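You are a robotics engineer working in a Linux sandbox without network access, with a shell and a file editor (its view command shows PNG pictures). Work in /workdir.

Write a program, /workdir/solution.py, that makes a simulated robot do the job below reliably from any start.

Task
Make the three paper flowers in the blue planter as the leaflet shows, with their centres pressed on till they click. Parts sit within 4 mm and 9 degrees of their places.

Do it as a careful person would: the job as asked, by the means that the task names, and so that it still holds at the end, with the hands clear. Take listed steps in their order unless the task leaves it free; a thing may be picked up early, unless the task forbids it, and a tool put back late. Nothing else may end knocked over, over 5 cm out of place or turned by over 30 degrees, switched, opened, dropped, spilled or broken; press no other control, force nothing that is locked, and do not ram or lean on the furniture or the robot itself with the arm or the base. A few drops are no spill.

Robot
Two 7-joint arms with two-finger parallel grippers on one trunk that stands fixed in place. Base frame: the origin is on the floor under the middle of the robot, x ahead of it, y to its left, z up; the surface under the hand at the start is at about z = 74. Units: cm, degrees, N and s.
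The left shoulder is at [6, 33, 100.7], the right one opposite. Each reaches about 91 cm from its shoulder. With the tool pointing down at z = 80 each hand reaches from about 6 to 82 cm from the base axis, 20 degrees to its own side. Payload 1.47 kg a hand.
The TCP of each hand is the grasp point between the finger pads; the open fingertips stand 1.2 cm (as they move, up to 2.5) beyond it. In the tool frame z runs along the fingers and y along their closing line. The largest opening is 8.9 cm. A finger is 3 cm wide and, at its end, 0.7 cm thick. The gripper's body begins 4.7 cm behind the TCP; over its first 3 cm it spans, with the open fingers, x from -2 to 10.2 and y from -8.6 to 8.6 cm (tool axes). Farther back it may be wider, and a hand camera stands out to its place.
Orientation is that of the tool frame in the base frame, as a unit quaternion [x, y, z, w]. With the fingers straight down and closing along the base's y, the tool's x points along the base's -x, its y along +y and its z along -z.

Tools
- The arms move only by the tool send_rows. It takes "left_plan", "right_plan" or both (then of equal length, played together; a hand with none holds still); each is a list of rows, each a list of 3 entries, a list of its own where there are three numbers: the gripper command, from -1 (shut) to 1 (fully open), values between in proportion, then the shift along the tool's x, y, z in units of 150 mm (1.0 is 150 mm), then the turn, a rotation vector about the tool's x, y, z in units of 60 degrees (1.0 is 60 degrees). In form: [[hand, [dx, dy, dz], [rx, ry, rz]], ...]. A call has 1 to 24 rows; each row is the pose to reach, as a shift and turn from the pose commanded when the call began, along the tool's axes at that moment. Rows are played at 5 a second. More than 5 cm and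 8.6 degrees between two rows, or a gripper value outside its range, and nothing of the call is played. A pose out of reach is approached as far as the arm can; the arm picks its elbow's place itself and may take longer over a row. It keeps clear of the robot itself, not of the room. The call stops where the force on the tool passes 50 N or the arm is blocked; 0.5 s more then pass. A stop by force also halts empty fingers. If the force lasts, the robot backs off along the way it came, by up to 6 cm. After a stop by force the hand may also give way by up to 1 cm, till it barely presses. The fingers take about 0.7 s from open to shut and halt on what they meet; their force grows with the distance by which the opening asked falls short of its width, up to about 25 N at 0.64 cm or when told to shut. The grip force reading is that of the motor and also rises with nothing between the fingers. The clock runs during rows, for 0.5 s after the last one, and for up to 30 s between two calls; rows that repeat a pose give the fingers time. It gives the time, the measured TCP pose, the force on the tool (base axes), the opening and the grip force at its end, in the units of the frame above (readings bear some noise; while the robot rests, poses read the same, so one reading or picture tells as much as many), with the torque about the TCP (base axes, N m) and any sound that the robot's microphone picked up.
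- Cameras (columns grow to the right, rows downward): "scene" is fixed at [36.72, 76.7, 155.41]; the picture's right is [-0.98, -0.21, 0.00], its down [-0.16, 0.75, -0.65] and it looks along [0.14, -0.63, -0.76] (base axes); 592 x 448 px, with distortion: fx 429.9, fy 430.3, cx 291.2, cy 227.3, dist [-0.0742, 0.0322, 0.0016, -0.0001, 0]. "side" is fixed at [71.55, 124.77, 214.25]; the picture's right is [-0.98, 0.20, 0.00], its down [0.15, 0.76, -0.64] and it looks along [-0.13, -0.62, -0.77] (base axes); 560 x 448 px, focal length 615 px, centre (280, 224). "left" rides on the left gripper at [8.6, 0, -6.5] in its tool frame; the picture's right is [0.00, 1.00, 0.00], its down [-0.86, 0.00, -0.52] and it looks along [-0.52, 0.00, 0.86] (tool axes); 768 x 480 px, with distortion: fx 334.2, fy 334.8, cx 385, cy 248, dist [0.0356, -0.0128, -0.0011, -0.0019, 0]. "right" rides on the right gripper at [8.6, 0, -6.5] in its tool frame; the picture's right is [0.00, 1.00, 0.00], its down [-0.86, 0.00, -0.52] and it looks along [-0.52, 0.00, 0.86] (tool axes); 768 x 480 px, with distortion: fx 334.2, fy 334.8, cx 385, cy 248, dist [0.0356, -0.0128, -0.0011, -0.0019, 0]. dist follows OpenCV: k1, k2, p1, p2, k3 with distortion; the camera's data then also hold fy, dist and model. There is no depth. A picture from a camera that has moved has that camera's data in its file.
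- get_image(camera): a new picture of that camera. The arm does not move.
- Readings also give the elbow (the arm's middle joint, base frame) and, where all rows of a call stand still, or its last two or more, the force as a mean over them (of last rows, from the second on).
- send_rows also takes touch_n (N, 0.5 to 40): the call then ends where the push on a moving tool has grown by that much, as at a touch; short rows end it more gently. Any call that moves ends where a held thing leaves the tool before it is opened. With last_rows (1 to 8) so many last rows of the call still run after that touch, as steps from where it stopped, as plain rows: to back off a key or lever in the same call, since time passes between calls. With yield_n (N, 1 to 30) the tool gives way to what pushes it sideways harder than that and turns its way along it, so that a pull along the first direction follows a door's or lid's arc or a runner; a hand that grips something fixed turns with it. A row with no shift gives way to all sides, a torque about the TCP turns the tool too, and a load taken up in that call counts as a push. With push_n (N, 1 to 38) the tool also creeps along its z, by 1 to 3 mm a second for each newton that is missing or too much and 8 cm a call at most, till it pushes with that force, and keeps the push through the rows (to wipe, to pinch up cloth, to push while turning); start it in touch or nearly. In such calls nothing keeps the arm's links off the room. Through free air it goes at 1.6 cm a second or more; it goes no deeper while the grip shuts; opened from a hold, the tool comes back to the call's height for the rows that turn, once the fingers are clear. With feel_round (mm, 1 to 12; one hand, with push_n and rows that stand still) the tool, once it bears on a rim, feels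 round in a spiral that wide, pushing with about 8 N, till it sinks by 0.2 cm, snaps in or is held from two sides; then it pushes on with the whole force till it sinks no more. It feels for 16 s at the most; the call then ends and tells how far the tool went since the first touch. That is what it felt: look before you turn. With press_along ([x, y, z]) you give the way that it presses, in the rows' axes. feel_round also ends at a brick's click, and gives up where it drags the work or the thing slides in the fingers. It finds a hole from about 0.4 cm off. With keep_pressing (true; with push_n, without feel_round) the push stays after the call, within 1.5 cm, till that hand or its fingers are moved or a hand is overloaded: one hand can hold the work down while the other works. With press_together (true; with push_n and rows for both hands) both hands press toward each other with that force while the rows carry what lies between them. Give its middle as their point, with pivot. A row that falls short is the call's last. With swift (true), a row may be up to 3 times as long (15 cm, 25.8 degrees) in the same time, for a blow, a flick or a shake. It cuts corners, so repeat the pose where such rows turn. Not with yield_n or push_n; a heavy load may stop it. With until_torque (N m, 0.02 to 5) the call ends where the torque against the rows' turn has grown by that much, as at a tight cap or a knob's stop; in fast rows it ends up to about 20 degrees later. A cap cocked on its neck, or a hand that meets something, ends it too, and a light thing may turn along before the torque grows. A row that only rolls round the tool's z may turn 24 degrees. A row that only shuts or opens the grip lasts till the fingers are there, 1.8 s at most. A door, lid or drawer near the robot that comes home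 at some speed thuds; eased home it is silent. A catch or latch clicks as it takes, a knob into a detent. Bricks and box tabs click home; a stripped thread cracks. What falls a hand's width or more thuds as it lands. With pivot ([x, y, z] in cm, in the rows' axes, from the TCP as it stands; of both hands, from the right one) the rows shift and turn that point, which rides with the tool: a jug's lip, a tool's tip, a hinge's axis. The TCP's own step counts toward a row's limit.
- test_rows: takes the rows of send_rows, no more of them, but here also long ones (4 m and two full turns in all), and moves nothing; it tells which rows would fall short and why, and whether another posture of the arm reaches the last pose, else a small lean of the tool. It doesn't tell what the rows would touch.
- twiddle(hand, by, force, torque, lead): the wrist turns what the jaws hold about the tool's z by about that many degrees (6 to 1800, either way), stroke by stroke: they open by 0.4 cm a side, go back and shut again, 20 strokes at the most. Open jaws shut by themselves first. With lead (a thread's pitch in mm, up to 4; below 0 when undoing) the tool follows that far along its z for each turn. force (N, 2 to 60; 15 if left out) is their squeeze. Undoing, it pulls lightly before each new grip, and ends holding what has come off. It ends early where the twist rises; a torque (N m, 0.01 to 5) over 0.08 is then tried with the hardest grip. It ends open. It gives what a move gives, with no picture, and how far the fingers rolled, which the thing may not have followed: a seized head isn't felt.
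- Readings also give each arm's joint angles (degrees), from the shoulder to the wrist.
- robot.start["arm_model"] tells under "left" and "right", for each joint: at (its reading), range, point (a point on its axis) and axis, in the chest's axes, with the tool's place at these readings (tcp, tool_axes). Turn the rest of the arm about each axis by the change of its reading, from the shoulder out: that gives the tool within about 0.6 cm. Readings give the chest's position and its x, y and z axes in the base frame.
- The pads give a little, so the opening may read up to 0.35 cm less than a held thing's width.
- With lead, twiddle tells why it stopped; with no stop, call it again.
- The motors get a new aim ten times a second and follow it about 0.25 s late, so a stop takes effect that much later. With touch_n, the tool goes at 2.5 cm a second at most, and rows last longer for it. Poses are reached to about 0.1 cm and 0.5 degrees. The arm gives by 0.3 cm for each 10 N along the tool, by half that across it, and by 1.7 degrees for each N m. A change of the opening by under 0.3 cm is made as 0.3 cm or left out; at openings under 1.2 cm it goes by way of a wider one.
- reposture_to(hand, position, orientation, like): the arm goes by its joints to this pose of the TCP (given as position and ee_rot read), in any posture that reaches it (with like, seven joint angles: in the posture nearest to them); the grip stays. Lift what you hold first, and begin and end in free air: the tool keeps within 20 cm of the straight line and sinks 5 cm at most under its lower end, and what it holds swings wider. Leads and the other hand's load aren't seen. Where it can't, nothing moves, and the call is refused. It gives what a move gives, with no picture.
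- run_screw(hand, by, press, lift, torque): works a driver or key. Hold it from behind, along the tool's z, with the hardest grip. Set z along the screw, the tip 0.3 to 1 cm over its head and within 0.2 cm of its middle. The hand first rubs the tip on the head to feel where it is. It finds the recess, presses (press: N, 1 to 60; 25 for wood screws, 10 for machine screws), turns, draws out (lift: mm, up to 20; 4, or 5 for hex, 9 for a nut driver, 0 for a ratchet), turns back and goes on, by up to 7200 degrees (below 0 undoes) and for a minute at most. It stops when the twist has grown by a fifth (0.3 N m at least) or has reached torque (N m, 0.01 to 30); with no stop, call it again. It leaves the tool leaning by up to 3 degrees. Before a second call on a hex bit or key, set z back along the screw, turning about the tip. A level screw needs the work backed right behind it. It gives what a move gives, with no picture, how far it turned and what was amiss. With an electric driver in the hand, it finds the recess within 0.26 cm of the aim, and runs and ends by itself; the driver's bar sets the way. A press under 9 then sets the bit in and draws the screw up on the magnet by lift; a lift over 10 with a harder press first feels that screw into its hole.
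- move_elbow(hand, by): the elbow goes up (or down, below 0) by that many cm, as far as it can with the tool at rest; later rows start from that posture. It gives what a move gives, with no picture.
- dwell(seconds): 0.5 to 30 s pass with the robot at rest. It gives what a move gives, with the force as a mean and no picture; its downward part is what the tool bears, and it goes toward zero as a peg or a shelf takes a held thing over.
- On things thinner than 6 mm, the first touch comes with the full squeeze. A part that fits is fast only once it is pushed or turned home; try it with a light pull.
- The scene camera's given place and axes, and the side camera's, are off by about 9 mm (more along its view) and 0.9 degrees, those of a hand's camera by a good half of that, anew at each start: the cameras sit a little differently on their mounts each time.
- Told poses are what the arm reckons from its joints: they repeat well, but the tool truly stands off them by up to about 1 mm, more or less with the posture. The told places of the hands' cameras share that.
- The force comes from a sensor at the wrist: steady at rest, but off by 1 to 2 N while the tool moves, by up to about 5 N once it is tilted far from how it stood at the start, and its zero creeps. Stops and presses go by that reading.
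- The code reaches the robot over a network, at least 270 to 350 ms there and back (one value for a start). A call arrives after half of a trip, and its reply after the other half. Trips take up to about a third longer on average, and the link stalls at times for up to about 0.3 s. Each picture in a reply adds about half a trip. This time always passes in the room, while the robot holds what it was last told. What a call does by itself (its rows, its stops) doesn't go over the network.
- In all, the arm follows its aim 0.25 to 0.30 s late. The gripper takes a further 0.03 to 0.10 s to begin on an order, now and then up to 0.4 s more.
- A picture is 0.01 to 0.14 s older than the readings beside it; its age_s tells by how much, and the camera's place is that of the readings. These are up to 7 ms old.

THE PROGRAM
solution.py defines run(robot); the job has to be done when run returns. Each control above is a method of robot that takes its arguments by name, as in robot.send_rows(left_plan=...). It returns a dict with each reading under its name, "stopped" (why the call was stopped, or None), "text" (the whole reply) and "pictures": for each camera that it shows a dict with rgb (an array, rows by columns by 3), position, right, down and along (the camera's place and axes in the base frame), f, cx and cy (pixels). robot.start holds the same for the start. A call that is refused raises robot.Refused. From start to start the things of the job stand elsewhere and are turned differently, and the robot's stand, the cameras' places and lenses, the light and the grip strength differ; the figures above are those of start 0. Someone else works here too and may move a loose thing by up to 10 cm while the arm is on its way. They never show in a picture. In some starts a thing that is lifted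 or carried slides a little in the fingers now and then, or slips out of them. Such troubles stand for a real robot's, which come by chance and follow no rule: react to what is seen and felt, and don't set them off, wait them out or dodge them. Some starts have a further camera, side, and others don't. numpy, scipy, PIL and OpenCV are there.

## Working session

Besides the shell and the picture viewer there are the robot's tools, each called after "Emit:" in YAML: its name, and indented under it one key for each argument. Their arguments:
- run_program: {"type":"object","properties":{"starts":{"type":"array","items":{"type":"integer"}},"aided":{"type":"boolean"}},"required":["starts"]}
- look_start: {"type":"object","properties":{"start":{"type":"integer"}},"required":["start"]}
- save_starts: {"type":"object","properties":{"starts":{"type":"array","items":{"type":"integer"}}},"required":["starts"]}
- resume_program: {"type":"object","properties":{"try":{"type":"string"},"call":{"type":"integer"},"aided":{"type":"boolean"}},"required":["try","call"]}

Start 0 reads:
clock: 0.0
left_position: [38.4, 25.86, 105.71]
left_ee_rot: [-0.001, 1.0, 0.0, 0.0]
left_force: [0.0, 0.0, 0.0]
left_torque: [0.0, 0.0, 0.0]
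left_finger_gap: 8.89
left_grasp_force: 0.0
left_joint angles: [67.0, -40.3, -38.9, 127.8, -24.0, 86.1, -142.8]
left_elbow: [2.79, 48.9, 125.7]
right_position: [38.42, -7.54, 106.13]
right_ee_rot: [0.0, 1.0, 0.0, -0.001]
right_force: [0.0, 0.0, 0.0]
right_torque: [0.0, 0.0, 0.0]
right_finger_gap: 8.89
right_grasp_force: 0.0
right_joint angles: [42.8, -13.1, -4.2, 115.1, -1.0, 78.0, -141.1]
right_elbow: [5.19, -34.29, 130.39]
chest position: [-0.0, -0.01, 100.7]
chest axes: [[1.0, 0.0004, 0.0], [-0.0004, 1.0, 0.0], [0.0, 0.0, 1.0]]
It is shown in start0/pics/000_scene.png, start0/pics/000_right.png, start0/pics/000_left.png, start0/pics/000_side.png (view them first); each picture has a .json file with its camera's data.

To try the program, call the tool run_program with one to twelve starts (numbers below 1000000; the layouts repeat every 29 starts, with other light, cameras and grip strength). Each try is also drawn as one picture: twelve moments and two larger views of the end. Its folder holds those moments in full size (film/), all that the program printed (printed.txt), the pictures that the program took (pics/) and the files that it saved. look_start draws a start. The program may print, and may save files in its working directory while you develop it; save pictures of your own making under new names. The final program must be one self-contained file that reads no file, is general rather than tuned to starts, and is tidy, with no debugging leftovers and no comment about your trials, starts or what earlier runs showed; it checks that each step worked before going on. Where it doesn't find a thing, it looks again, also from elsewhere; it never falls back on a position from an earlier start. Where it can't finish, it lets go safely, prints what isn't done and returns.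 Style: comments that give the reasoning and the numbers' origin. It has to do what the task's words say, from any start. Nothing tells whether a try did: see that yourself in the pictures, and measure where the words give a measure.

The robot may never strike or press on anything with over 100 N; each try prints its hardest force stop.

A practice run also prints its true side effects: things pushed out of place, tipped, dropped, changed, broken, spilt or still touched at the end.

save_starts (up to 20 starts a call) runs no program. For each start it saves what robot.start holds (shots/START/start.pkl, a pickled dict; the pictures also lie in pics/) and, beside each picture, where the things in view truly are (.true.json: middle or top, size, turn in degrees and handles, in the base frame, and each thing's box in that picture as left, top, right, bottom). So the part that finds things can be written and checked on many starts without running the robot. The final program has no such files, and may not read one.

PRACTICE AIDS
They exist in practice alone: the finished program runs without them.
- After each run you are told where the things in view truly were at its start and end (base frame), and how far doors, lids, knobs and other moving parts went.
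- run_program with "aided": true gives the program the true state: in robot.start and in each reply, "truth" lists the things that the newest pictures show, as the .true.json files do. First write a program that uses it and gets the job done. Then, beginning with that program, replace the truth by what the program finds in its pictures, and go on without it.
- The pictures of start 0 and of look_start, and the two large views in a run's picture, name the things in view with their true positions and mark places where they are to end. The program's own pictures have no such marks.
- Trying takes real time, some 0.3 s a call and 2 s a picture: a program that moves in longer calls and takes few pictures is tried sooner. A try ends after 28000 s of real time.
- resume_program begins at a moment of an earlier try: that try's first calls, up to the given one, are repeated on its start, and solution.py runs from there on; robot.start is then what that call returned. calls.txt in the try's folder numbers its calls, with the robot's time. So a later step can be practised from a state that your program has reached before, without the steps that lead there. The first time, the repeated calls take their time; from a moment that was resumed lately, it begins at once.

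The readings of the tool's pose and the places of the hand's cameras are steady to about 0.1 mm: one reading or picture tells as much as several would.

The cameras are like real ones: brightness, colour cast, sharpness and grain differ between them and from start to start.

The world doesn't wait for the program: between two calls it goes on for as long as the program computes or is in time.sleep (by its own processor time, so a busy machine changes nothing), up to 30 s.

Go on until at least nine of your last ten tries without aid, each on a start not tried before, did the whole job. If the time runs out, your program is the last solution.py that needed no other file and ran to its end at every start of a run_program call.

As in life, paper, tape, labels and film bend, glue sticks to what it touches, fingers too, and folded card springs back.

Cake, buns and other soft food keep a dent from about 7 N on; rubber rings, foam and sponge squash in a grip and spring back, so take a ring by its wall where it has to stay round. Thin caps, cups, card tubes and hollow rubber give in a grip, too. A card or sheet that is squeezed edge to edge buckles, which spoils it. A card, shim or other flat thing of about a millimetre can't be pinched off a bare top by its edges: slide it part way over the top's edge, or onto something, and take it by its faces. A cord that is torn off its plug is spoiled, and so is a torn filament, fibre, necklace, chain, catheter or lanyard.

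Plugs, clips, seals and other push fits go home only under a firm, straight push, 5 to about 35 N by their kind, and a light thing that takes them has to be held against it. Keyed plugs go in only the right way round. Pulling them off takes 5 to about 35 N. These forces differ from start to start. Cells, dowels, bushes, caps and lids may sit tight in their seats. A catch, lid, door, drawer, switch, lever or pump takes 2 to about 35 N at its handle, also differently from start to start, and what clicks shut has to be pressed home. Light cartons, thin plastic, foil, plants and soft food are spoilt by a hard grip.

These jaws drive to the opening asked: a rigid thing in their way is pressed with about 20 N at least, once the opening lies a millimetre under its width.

```bash
cd /workdir; ls -laR . | head -50; nproc; free -g; python3 -V; python3 -c "import numpy, scipy, cv2, PIL; print(numpy.__version__, scipy.__version__, cv2.__version__, PIL.__version__)"; for f in start0/pics/*.json; do echo $f; cat $f; echo; done
```

```text
.:
total 16
drwxr-xr-x  4 agent agent 4096 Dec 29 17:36 .
drwxr-xr-x 22 root  root  4096 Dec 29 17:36 ..
drwxr-xr-x  2 agent agent 4096 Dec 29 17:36 pics
drwxr-xr-x  3 agent agent 4096 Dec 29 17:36 start0

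./pics:
total 8
drwxr-xr-x 2 agent agent 4096 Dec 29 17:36 .
drwxr-xr-x 4 agent agent 4096 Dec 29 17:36 ..

./start0:
total 12
drwxr-xr-x 3 agent agent 4096 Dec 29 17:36 .
drwxr-xr-x 4 agent agent 4096 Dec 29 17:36 ..
drwxr-xr-x 2 agent agent 4096 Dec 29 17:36 pics

./start0/pics:
total 1700
drwxr-xr-x 2 agent agent   4096 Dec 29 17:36 .
drwxr-xr-x 3 agent agent   4096 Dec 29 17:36 ..
-rw-r--r-- 1 agent agent    270 Jan  1  1970 000_left.json
-rw-r--r-- 1 agent agent 442797 Jan  1  1970 000_left.png
-rw-r--r-- 1 agent agent    274 Jan  1  1970 000_right.json
-rw-r--r-- 1 agent agent 448249 Jan  1  1970 000_right.png
-rw-r--r-- 1 agent agent    273 Jan  1  1970 000_scene.json
-rw-r--r-- 1 agent agent 421034 Jan  1  1970 000_scene.png
-rw-r--r-- 1 agent agent    195 Jan  1  1970 000_side.json
-rw-r--r-- 1 agent agent 395829 Jan  1  1970 000_side.png
2
               total        used        free      shared  buff/cache   available
Mem:               3           0           3           0           0           3
Swap:              0           0           0
Python 3.13.15
2.3.5 1.16.1 4.12.0 12.3.0
start0/pics/000_left.json
{"position": [29.86, 25.88, 112.18], "right": [-0.0017, 1.0, 0.0007], "down": [0.8567, 0.001, 0.516], "along": [0.516, 0.0014, -0.8567], "f": 334.2, "cx": 385.0, "cy": 248.0, "fy": 334.8, "dist": [0.0356, -0.0128, -0.0011, -0.0019, 0], "model": "radial", "age_s": 0.031}
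start0/pics/000_right.json
{"position": [29.84, -7.61, 112.81], "right": [-0.0012, 1.0, -0.0003], "down": [0.8568, 0.0012, 0.5157], "along": [0.5157, 0.0004, -0.8568], "f": 334.2, "cx": 385.0, "cy": 248.0, "fy": 334.8, "dist": [0.0356, -0.0128, -0.0011, -0.0019, 0], "model": "radial", "age_s": 0.055}
start0/pics/000_scene.json
{"position": [36.72, 76.7, 155.41], "right": [-0.9777, -0.2099, 0.0], "down": [-0.16, 0.7452, -0.6474], "along": [0.1359, -0.6329, -0.7622], "f": 429.9, "cx": 291.2, "cy": 227.3, "fy": 430.3, "dist": [-0.0742, 0.0322, 0.0016, -0.0001, 0], "model": "radial", "age_s": 0.026}
start0/pics/000_side.json
{"position": [71.55, 124.77, 214.25], "right": [-0.9799, 0.1997, 0.0], "down": [0.1541, 0.7562, -0.636], "along": [-0.127, -0.6232, -0.7717], "f": 615.4, "cx": 280.0, "cy": 224.0, "age_s": 0.035}
```

View /workdir/start0/pics/000_scene.png

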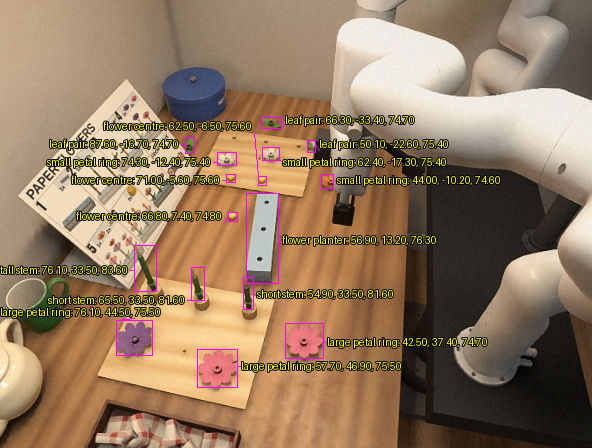

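View /workdir/start0/pics/000_right.png

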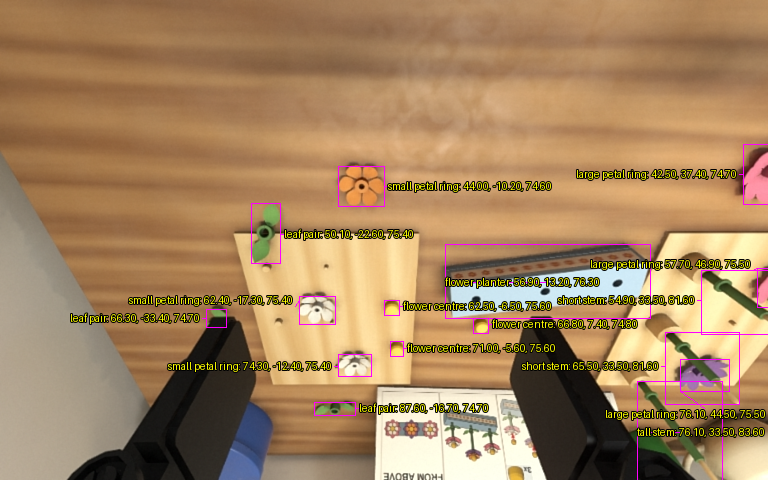

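View /workdir/start0/pics/000_left.png

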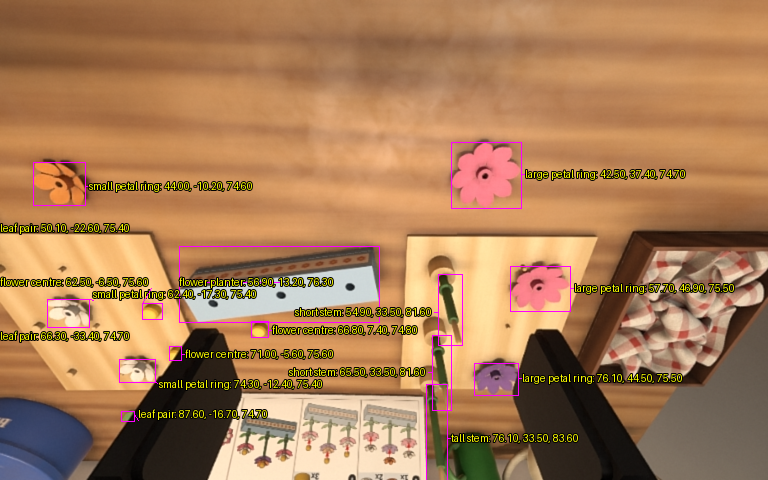

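View /workdir/start0/pics/000_side.png

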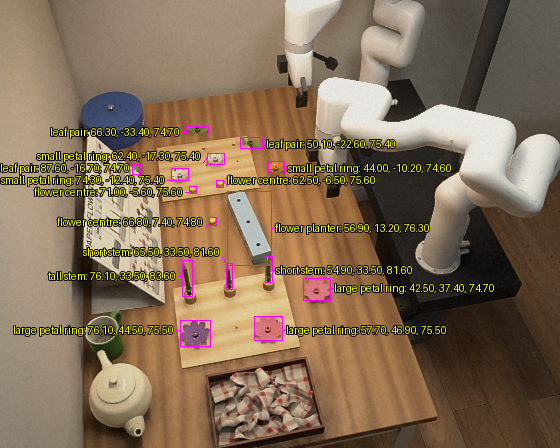

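Emit:
save_starts:
  starts: [0,1,2,3,4,5,6,7,8,9,10,11,12,13,14]

```text
shots/0: start.pkl, pics/000_scene.true.json, pics/000_right.true.json, pics/000_left.true.json, pics/000_side.true.json
shots/1: start.pkl, pics/000_scene.true.json, pics/000_right.true.json, pics/000_left.true.json, pics/000_side.true.json
shots/2: start.pkl, pics/000_scene.true.json, pics/000_right.true.json, pics/000_left.true.json, pics/000_side.true.json
shots/3: start.pkl, pics/000_scene.true.json, pics/000_right.true.json, pics/000_left.true.json, pics/000_side.true.json
shots/4: start.pkl, pics/000_scene.true.json, pics/000_right.true.json, pics/000_left.true.json, pics/000_side.true.json
shots/5: start.pkl, pics/000_scene.true.json, pics/000_right.true.json, pics/000_left.true.json, pics/000_side.true.json
shots/6: start.pkl, pics/000_scene.true.json, pics/000_right.true.json, pics/000_left.true.json, pics/000_side.true.json
shots/7: start.pkl, pics/000_scene.true.json, pics/000_right.true.json, pics/000_left.true.json, pics/000_side.true.json
shots/8: start.pkl, pics/000_scene.true.json, pics/000_right.true.json, pics/000_left.true.json, pics/000_side.true.json
shots/9: start.pkl, pics/000_scene.true.json, pics/000_right.true.json, pics/000_left.true.json, pics/000_side.true.json
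shots/10: start.pkl, pics/000_scene.true.json, pics/000_right.true.json, pics/000_left.true.json, pics/000_side.true.json
shots/11: start.pkl, pics/000_scene.true.json, pics/000_right.true.json, pics/000_left.true.json, pics/000_side.true.json
shots/12: start.pkl, pics/000_scene.true.json, pics/000_right.true.json, pics/000_left.true.json, pics/000_side.true.json
shots/13: start.pkl, pics/000_scene.true.json, pics/000_right.true.json, pics/000_left.true.json, pics/000_side.true.json
shots/14: start.pkl, pics/000_scene.true.json, pics/000_right.true.json, pics/000_left.true.json, pics/000_side.true.json
```

```bash
cd /workdir; ls shots/0 shots/0/pics; cat shots/0/pics/000_scene.true.json; python3 -c "
import pickle
d=pickle.load(open('shots/0/start.pkl','rb'))
for k,v in d.items():
    if k=='pictures':
        for c,p in v.items():
            print(c,{kk:(vv if kk!='rgb' else vv.shape) for kk,vv in p.items()})
    else: print(k,repr(v))
"
```

```text
shots/0:
pics
start.pkl

shots/0/pics:
000_left.json
000_left.png
000_left.true.json
000_right.json
000_right.png
000_right.true.json
000_scene.json
000_scene.png
000_scene.true.json
000_side.json
000_side.png
000_side.true.json
{"time_s": 0.0, "things": [{"name": "flower planter", "centre": [56.9, 13.2, 76.3], "size": [24.0, 5.4, 4.7], "yaw": -81.0, "tilt": 0, "foot_top_z": [74.0, 78.7], "box": [246, 193, 278, 283]}, {"name": "short stem", "centre": [54.9, 33.5, 81.6], "size": [1.8, 1.8, 13.6], "yaw": 90.0, "tilt": 0, "foot_top_z": [74.8, 88.4], "box": [243, 277, 253, 309]}, {"name": "leaf pair", "centre": [50.1, -22.6, 75.4], "size": [8.0, 2.2, 1.4], "yaw": -21.0, "tilt": 27, "foot_top_z": [72.9, 77.8], "box": [307, 140, 315, 152]}, {"name": "large petal ring", "centre": [42.5, 37.4, 74.7], "size": [7.6, 7.6, 1.5], "yaw":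 -169.0, "tilt": 0, "foot_top_z": [74.0, 75.5], "box": [285, 323, 323, 358]}, {"name": "small petal ring", "centre": [62.4, -17.3, 75.4], "size": [5.4, 4.9, 1.3], "yaw": -139.0, "tilt": 0, "foot_top_z": [74.8, 76.1], "box": [262, 147, 279, 160]}, {"name": "tall stem", "centre": [76.1, 33.5, 83.6], "size": [1.8, 1.8, 17.6], "yaw": 90.0, "tilt": 0, "foot_top_z": [74.8, 92.4], "box": [134, 245, 156, 291]}, {"name": "leaf pair", "centre": [87.6, -16.7, 74.7], "size": [8.0, 2.2, 1.4], "yaw": -79.0, "tilt": 0, "foot_top_z": [74.0, 75.3], "box": [185, 137, 194, 153]}, {"name": "large petal ring", "centre": [76.1, 44.5, 75.5], "size": [7.6, 7.6, 1.5], "yaw": 90.0, "tilt": 0, "foot_top_z": [74.8, 76.3], "box": [116, 320, 152, 355]}, {"name": "small petal ring", "centre": [44.0, -10.2, 74.6], "size": [5.4, 4.9, 1.3], "yaw": 27.0, "tilt": 0, "foot_top_z": [74.0, 75.3], "box": [321, 174, 333, 188]}, {"name": "short stem", "centre": [65.5, 33.5, 81.6], "size": [1.8, 1.8, 13.6], "yaw": 90.0, "tilt": 0, "foot_top_z": [74.8, 88.4], "box": [191, 267, 204, 300]}, {"name": "leaf pair", "centre": [66.3, -33.4, 74.7], "size": [8.0, 2.2, 1.4], "yaw": 154.0, "tilt": 0, "foot_top_z": [74.0, 75.3], "box": [261, 117, 281, 128]}, {"name": "large petal ring", "centre": [57.7, 46.9, 75.5], "size": [7.6, 7.6, 1.5], "yaw": -123.0, "tilt": 0, "foot_top_z": [74.8, 76.3], "box": [197, 349, 237, 387]}, {"name": "small petal ring", "centre": [74.3, -12.4, 75.4], "size": [5.4, 4.9, 1.3], "yaw": 33.0, "tilt": 0, "foot_top_z": [74.8, 76.1], "box": [217, 152, 236, 165]}, {"name": "flower centre", "centre": [66.8, 7.4, 74.8], "size": [2.1, 2.1, 1.6], "yaw": -154.0, "tilt": 0, "foot_top_z": [74.0, 75.5], "box": [228, 212, 237, 221]}, {"name": "flower centre", "centre": [62.5, -6.5, 75.6], "size": [2.1, 2.1, 1.6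], "yaw": -31.0, "tilt": 0, "foot_top_z": [74.8, 76.3], "box": [258, 176, 266, 185]}, {"name": "flower centre", "centre": [71.0, -5.6, 75.6], "size": [2.1, 2.1, 1.6], "yaw": 36.0, "tilt": 0, "foot_top_z": [74.8, 76.3], "box": [226, 174, 235, 182]}]}stopped None
text 'clock: 0.0\nleft_position: [38.4, 25.86, 105.71]\nleft_ee_rot: [-0.001, 1.0, 0.0, 0.0]\nleft_force: [0.0, 0.0, 0.0]\nleft_torque: [0.0, 0.0, 0.0]\nleft_finger_gap: 8.89\nleft_grasp_force: 0.0\nleft_joint angles: [67.0, -40.3, -38.9, 127.8, -24.0, 86.1, -142.8]\nleft_elbow: [2.79, 48.9, 125.7]\nright_position: [38.42, -7.54, 106.13]\nright_ee_rot: [0.0, 1.0, 0.0, -0.001]\nright_force: [0.0, 0.0, 0.0]\nright_torque: [0.0, 0.0, 0.0]\nright_finger_gap: 8.89\nright_grasp_force: 0.0\nright_joint angles: [42.8, -13.1, -4.2, 115.1, -1.0, 78.0, -141.1]\nright_elbow: [5.19, -34.29, 130.39]\nchest position: [-0.0, -0.01, 100.7]\nchest axes: [[1.0, 0.0004, 0.0], [-0.0004, 1.0, 0.0], [0.0, 0.0, 1.0]]'
clock 0.0
left_position [38.4, 25.86, 105.71]
left_ee_rot [-0.001, 1.0, 0.0, 0.0]
left_force [0.0, 0.0, 0.0]
left_torque [0.0, 0.0, 0.0]
left_finger_gap 8.89
left_grasp_force 0.0
left_joint angles [67.0, -40.3, -38.9, 127.8, -24.0, 86.1, -142.8]
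left_elbow [2.79, 48.9, 125.7]
right_position [38.42, -7.54, 106.13]
right_ee_rot [0.0, 1.0, 0.0, -0.001]
right_force [0.0, 0.0, 0.0]
right_torque [0.0, 0.0, 0.0]
right_finger_gap 8.89
right_grasp_force 0.0
right_joint angles [42.8, -13.1, -4.2, 115.1, -1.0, 78.0, -141.1]
right_elbow [5.19, -34.29, 130.39]
chest position [-0.0, -0.01, 100.7]
chest axes [[1.0, 0.0004, 0.0], [-0.0004, 1.0, 0.0], [0.0, 0.0, 1.0]]
scene {'position': array([ 36.72,  76.7 , 155.41]), 'right': array([-0.9777, -0.2099,  0.    ]), 'down': array([-0.16  ,  0.7452, -0.6474]), 'along': array([ 0.1359, -0.6329, -0.7622]), 'f': 429.9, 'cx': 291.2, 'cy': 227.3, 'fy': 430.3, 'dist': array([-0.0742,  0.0322,  0.0016, -0.0001,  0.    ]), 'model': 'radial', 'age_s': 0.026, 'rgb': (448, 592, 3)}
right {'position': array([ 29.84,  -7.61, 112.81]), 'right': array([-1.2e-03,  1.0e+00, -3.0e-04]), 'down': array([0.8568, 0.0012, 0.5157]), 'along': array([ 5.157e-01,  4.000e-04, -8.568e-01]), 'f': 334.2, 'cx': 385.0, 'cy': 248.0, 'fy': 334.8, 'dist': array([ 0.0356, -0.0128, -0.0011, -0.0019,  0.    ]), 'model': 'radial', 'age_s': 0.055, 'rgb': (480, 768, 3)}
left {'position': array([ 29.86,  25.88, 112.18]), 'right': array([-1.7e-03,  1.0e+00,  7.0e-04]), 'down': array([0.8567, 0.001 , 0.516 ]), 'along': array([ 0.516 ,  0.0014, -0.8567]), 'f': 334.2, 'cx': 385.0, 'cy': 248.0, 'fy': 334.8, 'dist': array([ 0.0356, -0.0128, -0.0011, -0.0019,  0.    ]), 'model': 'radial', 'age_s': 0.031, 'rgb': (480, 768, 3)}
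side {'position': array([ 71.55, 124.77, 214.25]), 'right': array([-0.9799,  0.1997,  0.    ]), 'down': array([ 0.1541,  0.7562, -0.636 ]), 'along': array([-0.127 , -0.6232, -0.7717]), 'f': 615.4, 'cx': 280.0, 'cy': 224.0, 'age_s': 0.035, 'rgb': (448, 560, 3)}
arm_model {'left': {'at': [67.0, -40.34, -38.87, 127.79, -24.0, 86.07, -142.78], 'range': [[-175.0, 175.0], [-116.0, 118.0], [-175.0, 175.0], [-3.0, 181.0], [-175.0, 175.0], [-95.0, 178.0], [-175.0, 175.0]], 'point': [[6.0, 33.0, 0.0], [6.0, 33.0, 0.0], [-1.41, 50.46, 22.33], [2.84, 48.88, 24.98], [32.36, 30.44, 29.68], [32.36, 30.44, 29.68], [38.41, 25.85, 19.98]], 'axis': [[0.0, 0.0, -1.0], [0.9205, 0.3907, 0.0], [0.2529, -0.5958, -0.7623], [0.5297, 0.7445, -0.4062], [-0.7948, 0.603, 0.0688], [0.6044, 0.7967, -0.0006], [0.0007, 0.0002, 1.0]], 'slides': [False, False, False, False, False, False, False], 'tcp': [38.4, 25.84, 5.0], 'tool_axes': [[-1.0, -0.0006, 0.0007], [-0.0006, 1.0, -0.0002], [-0.0007, -0.0002, -1.0]]}, 'right': {'at': [42.82, -13.06, -4.17, 115.14, -0.96, 77.96, -141.06], 'range': [[-175.0, 175.0], [-116.0, 118.0], [-175.0, 175.0], [-3.0, 181.0], [-175.0, 175.0], [-95.0, 178.0], [-175.0, 175.0]], 'point': [[6.0, -33.0, 0.0], [6.0, -33.0, 0.0], [1.14, -37.5, 28.54], [5.15, -34.31, 29.73], [32.53, -12.34, 30.11], [32.53, -12.34, 30.11], [38.44, -7.57, 20.41]], 'axis': [[0.0, 0.0, 1.0], [-0.6796, 0.7336, 0.0], [-0.1657, -0.1535, 0.9742], [-0.6259, 0.7798, 0.0164], [0.7603, 0.6147, -0.2098], [-0.6287, 0.7777, 0.0], [-0.001, -0.0008, -1.0]], 'slides': [False, False, False, False, False, False, False], 'tcp': [38.42, -7.58, 5.43], 'tool_axes': [[-1.0, -0.0003, 0.001], [-0.0003, 1.0, -0.0008], [-0.001, -0.0008, -1.0]]}}
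```

Emit:
save_starts:
  starts: [15,16,17,18,19,20,21,22,23,24,25,26,27,28]

```text
shots/15: start.pkl, pics/000_scene.true.json, pics/000_right.true.json, pics/000_left.true.json, pics/000_side.true.json
shots/16: start.pkl, pics/000_scene.true.json, pics/000_right.true.json, pics/000_left.true.json, pics/000_side.true.json
shots/17: start.pkl, pics/000_scene.true.json, pics/000_right.true.json, pics/000_left.true.json, pics/000_side.true.json
shots/18: start.pkl, pics/000_scene.true.json, pics/000_right.true.json, pics/000_left.true.json, pics/000_side.true.json
shots/19: start.pkl, pics/000_scene.true.json, pics/000_right.true.json, pics/000_left.true.json, pics/000_side.true.json
shots/20: start.pkl, pics/000_scene.true.json, pics/000_right.true.json, pics/000_left.true.json, pics/000_side.true.json
shots/21: start.pkl, pics/000_scene.true.json, pics/000_right.true.json, pics/000_left.true.json, pics/000_side.true.json
shots/22: start.pkl, pics/000_scene.true.json, pics/000_right.true.json, pics/000_left.true.json, pics/000_side.true.json
shots/23: start.pkl, pics/000_scene.true.json, pics/000_right.true.json, pics/000_left.true.json, pics/000_side.true.json
shots/24: start.pkl, pics/000_scene.true.json, pics/000_right.true.json, pics/000_left.true.json, pics/000_side.true.json
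shots/25: start.pkl, pics/000_scene.true.json, pics/000_right.true.json, pics/000_left.true.json, pics/000_side.true.json
shots/26: start.pkl, pics/000_scene.true.json, pics/000_right.true.json, pics/000_left.true.json, pics/000_side.true.json
shots/27: start.pkl, pics/000_scene.true.json, pics/000_right.true.json, pics/000_left.true.json, pics/000_side.true.json
shots/28: start.pkl, pics/000_scene.true.json, pics/000_right.true.json, pics/000_left.true.json, pics/000_side.true.json
```

```bash
cd /workdir; mkdir -p w; cat > w/montage.py <<'E'
import cv2, numpy as np, sys
def montage(files, cols, out, scale=1.0, labels=None):
    ims=[cv2.imread(f) if isinstance(f,str) else f for f in files]
    ims=[cv2.resize(i,None,fx=scale,fy=scale,interpolation=cv2.INTER_AREA if scale<1 else cv2.INTER_CUBIC) for i in ims]
    h=max(i.shape[0] for i in ims); w=max(i.shape[1] for i in ims)
    rows=(len(ims)+cols-1)//cols
    M=np.zeros((rows*h,cols*w,3),np.uint8)
    for k,i in enumerate(ims):
        r,c=divmod(k,cols); M[r*h:r*h+i.shape[0],c*w:c*w+i.shape[1]]=i
        if labels: cv2.putText(M,str(labels[k]),(c*w+4,r*h+18),0,0.6,(0,255,0),2)
    cv2.imwrite(out,M)
E
cd w; python3 -c "
from montage import *
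montage([f'../shots/{i}/pics/000_scene.png' for i in range(9)],3,'m0.png',labels=list(range(9)))
im=cv2.imread('../shots/0/pics/000_scene.png'); cv2.imwrite('a.png',cv2.resize(im[60:420,0:360],None,fx=3,fy=3,interpolation=cv2.INTER_CUBIC))
"
cd ..; python3 - <<'E'
import pickle,json
for s in range(29):
    d=pickle.load(open(f'shots/{s}/start.pkl','rb'))
    print(s,list(d['pictures']),d['left_position'],d['right_position'],d['chest position'],d['chest axes'][0], d['pictures']['scene']['position'])
E
```

```text
0 ['scene', 'right', 'left', 'side'] [38.4, 25.86, 105.71] [38.42, -7.54, 106.13] [-0.0, -0.01, 100.7] [1.0, 0.0004, 0.0] [ 36.72  76.7  155.41]
1 ['scene', 'right', 'left', 'side'] [41.82, 19.78, 104.31] [42.18, -19.08, 107.45] [-0.0, -0.0, 100.7] [1.0, 0.0004, 0.0] [ 22.34 103.54 167.41]
2 ['scene', 'right', 'left', 'side'] [30.88, 64.37, 110.51] [48.29, -11.71, 100.03] [0.02, 0.02, 100.7] [1.0, 0.0004, 0.0] [ 38.62 117.77 180.77]
3 ['scene', 'right', 'left', 'side'] [42.78, 17.55, 100.18] [40.88, -21.74, 102.74] [0.0, -0.01, 100.71] [1.0, 0.0004, 0.0] [ 74.55  72.31 192.46]
4 ['scene', 'right', 'left', 'side'] [47.64, 24.1, 99.56] [43.39, -16.05, 103.69] [-0.01, -0.0, 100.71] [1.0, 0.0004, 0.0] [ 83.63  57.52 158.49]
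5 ['scene', 'right', 'left', 'side'] [37.58, 10.98, 107.93] [37.52, -27.09, 106.92] [-0.0, 0.0, 100.7] [1.0, 0.0004, 0.0] [ 71.46  74.54 192.69]
6 ['scene', 'right', 'left', 'side'] [45.69, 27.67, 102.88] [43.57, -15.61, 106.02] [0.0, 0.01, 100.69] [1.0, 0.0004, 0.0] [ 61.47  87.16 138.54]
7 ['scene', 'right', 'left', 'side'] [40.77, 21.91, 105.06] [38.07, -9.29, 107.56] [-0.01, 0.01, 100.69] [1.0, 0.0004, 0.0] [ 19.74  79.5  194.89]
8 ['scene', 'right', 'left', 'side'] [43.46, 16.03, 105.62] [40.76, -21.78, 105.16] [0.01, 0.02, 100.69] [1.0, 0.0004, 0.0] [ 84.89  36.5  168.23]
9 ['scene', 'right', 'left', 'side'] [36.96, 12.97, 107.94] [43.55, -15.6, 101.58] [0.01, 0.01, 100.7] [1.0, 0.0004, 0.0] [ 18.36  68.33 150.05]
10 ['scene', 'right', 'left', 'side'] [44.4, 22.54, 108.24] [43.48, -15.92, 104.62] [0.01, 0.02, 100.7] [1.0, 0.0004, 0.0] [ 31.08  82.51 142.41]
11 ['scene', 'right', 'left', 'side'] [38.94, 4.21, 107.01] [35.6, -29.52, 109.66] [-0.01, 0.01, 100.7] [1.0, 0.0004, 0.0] [ 19.41  59.47 140.96]
12 ['scene', 'right', 'left', 'side'] [38.22, 8.84, 108.56] [40.69, -21.99, 110.01] [-0.0, -0.0, 100.7] [1.0, 0.0004, 0.0] [ 41.59  68.02 138.57]
13 ['scene', 'right', 'left', 'side'] [42.01, 19.42, 106.4] [41.94, -19.53, 106.55] [0.02, 0.02, 100.7] [1.0, 0.0004, 0.0] [ 44.98  59.65 158.24]
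14 ['scene', 'right', 'left', 'side'] [38.3, 26.02, 110.53] [38.38, -7.8, 109.14] [-0.01, 0.0, 100.69] [1.0, 0.0, 0.0] [  1.7  107.36 154.17]
15 ['scene', 'right', 'left', 'side'] [43.38, 16.14, 100.94] [52.68, -31.76, 102.54] [0.0, -0.02, 100.68] [1.0, 0.0004, 0.0] [ 74.53  62.5  157.02]
16 ['scene', 'right', 'left', 'side'] [47.32, 24.79, 101.77] [36.43, -14.29, 109.86] [0.01, 0.01, 100.7] [1.0, 0.0004, 0.0] [ 75.09  58.45 158.31]
17 ['scene', 'right', 'left', 'side'] [35.51, 60.0, 109.6] [41.41, -20.67, 105.09] [0.0, 0.01, 100.7] [1.0, 0.0004, 0.0] [ 67.91  94.64 146.58]
18 ['scene', 'right', 'left', 'side'] [36.57, 14.05, 110.04] [35.42, -16.73, 110.2] [0.02, 0.01, 100.7] [1.0, 0.0, 0.0] [ 19.13  61.32 140.06]
19 ['scene', 'right', 'left', 'side'] [41.31, 20.85, 106.97] [43.55, -15.72, 104.88] [0.0, 0.02, 100.69] [1.0, 0.0004, 0.0] [ 83.06 -41.61 164.89]
20 ['scene', 'right', 'left', 'side'] [34.33, 61.26, 108.53] [37.61, -10.91, 107.27] [-0.0, 0.0, 100.7] [1.0, 0.0004, 0.0] [ 40.27  93.98 149.42]
21 ['scene', 'right', 'left', 'side'] [43.01, 17.01, 102.88] [37.47, -11.33, 107.56] [-0.01, -0.0, 100.7] [1.0, 0.0004, 0.0] [ 55.71  66.46 160.62]
22 ['scene', 'right', 'left', 'side'] [35.61, 16.33, 109.7] [41.36, -20.69, 109.22] [0.0, 0.01, 100.71] [1.0, 0.0004, 0.0] [ 37.89  74.05 146.64]
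23 ['scene', 'right', 'left', 'side'] [38.22, 26.11, 107.7] [37.73, -10.54, 107.23] [0.01, 0.0, 100.69] [1.0, 0.0, 0.0] [ 58.39  63.77 173.  ]
24 ['scene', 'right', 'left', 'side'] [45.41, 9.03, 103.0] [39.08, -24.8, 108.59] [0.02, -0.0, 100.69] [1.0, 0.0004, 0.0] [ 65.43  42.12 169.94]
25 ['scene', 'right', 'left', 'side'] [38.26, 8.64, 106.73] [42.8, -27.65, 100.11] [-0.0, -0.01, 100.73] [1.0, 0.0004, 0.0] [ 21.08  66.02 142.91]
26 ['scene', 'right', 'left', 'side'] [41.69, 19.96, 105.98] [38.48, -6.98, 107.17] [-0.01, -0.01, 100.7] [1.0, 0.0, 0.0] [ 70.07  62.85 164.09]
27 ['scene', 'right', 'left', 'side'] [41.57, 20.36, 104.06] [43.88, -14.7, 104.05] [0.01, 0.02, 100.7] [1.0, 0.0004, 0.0] [ 53.38  53.6  168.55]
28 ['scene', 'right', 'left', 'side'] [37.11, 12.58, 109.15] [35.57, -16.43, 110.2] [-0.02, 0.01, 100.69] [1.0, 0.0, 0.0] [ 31.95  68.68 141.46]
```

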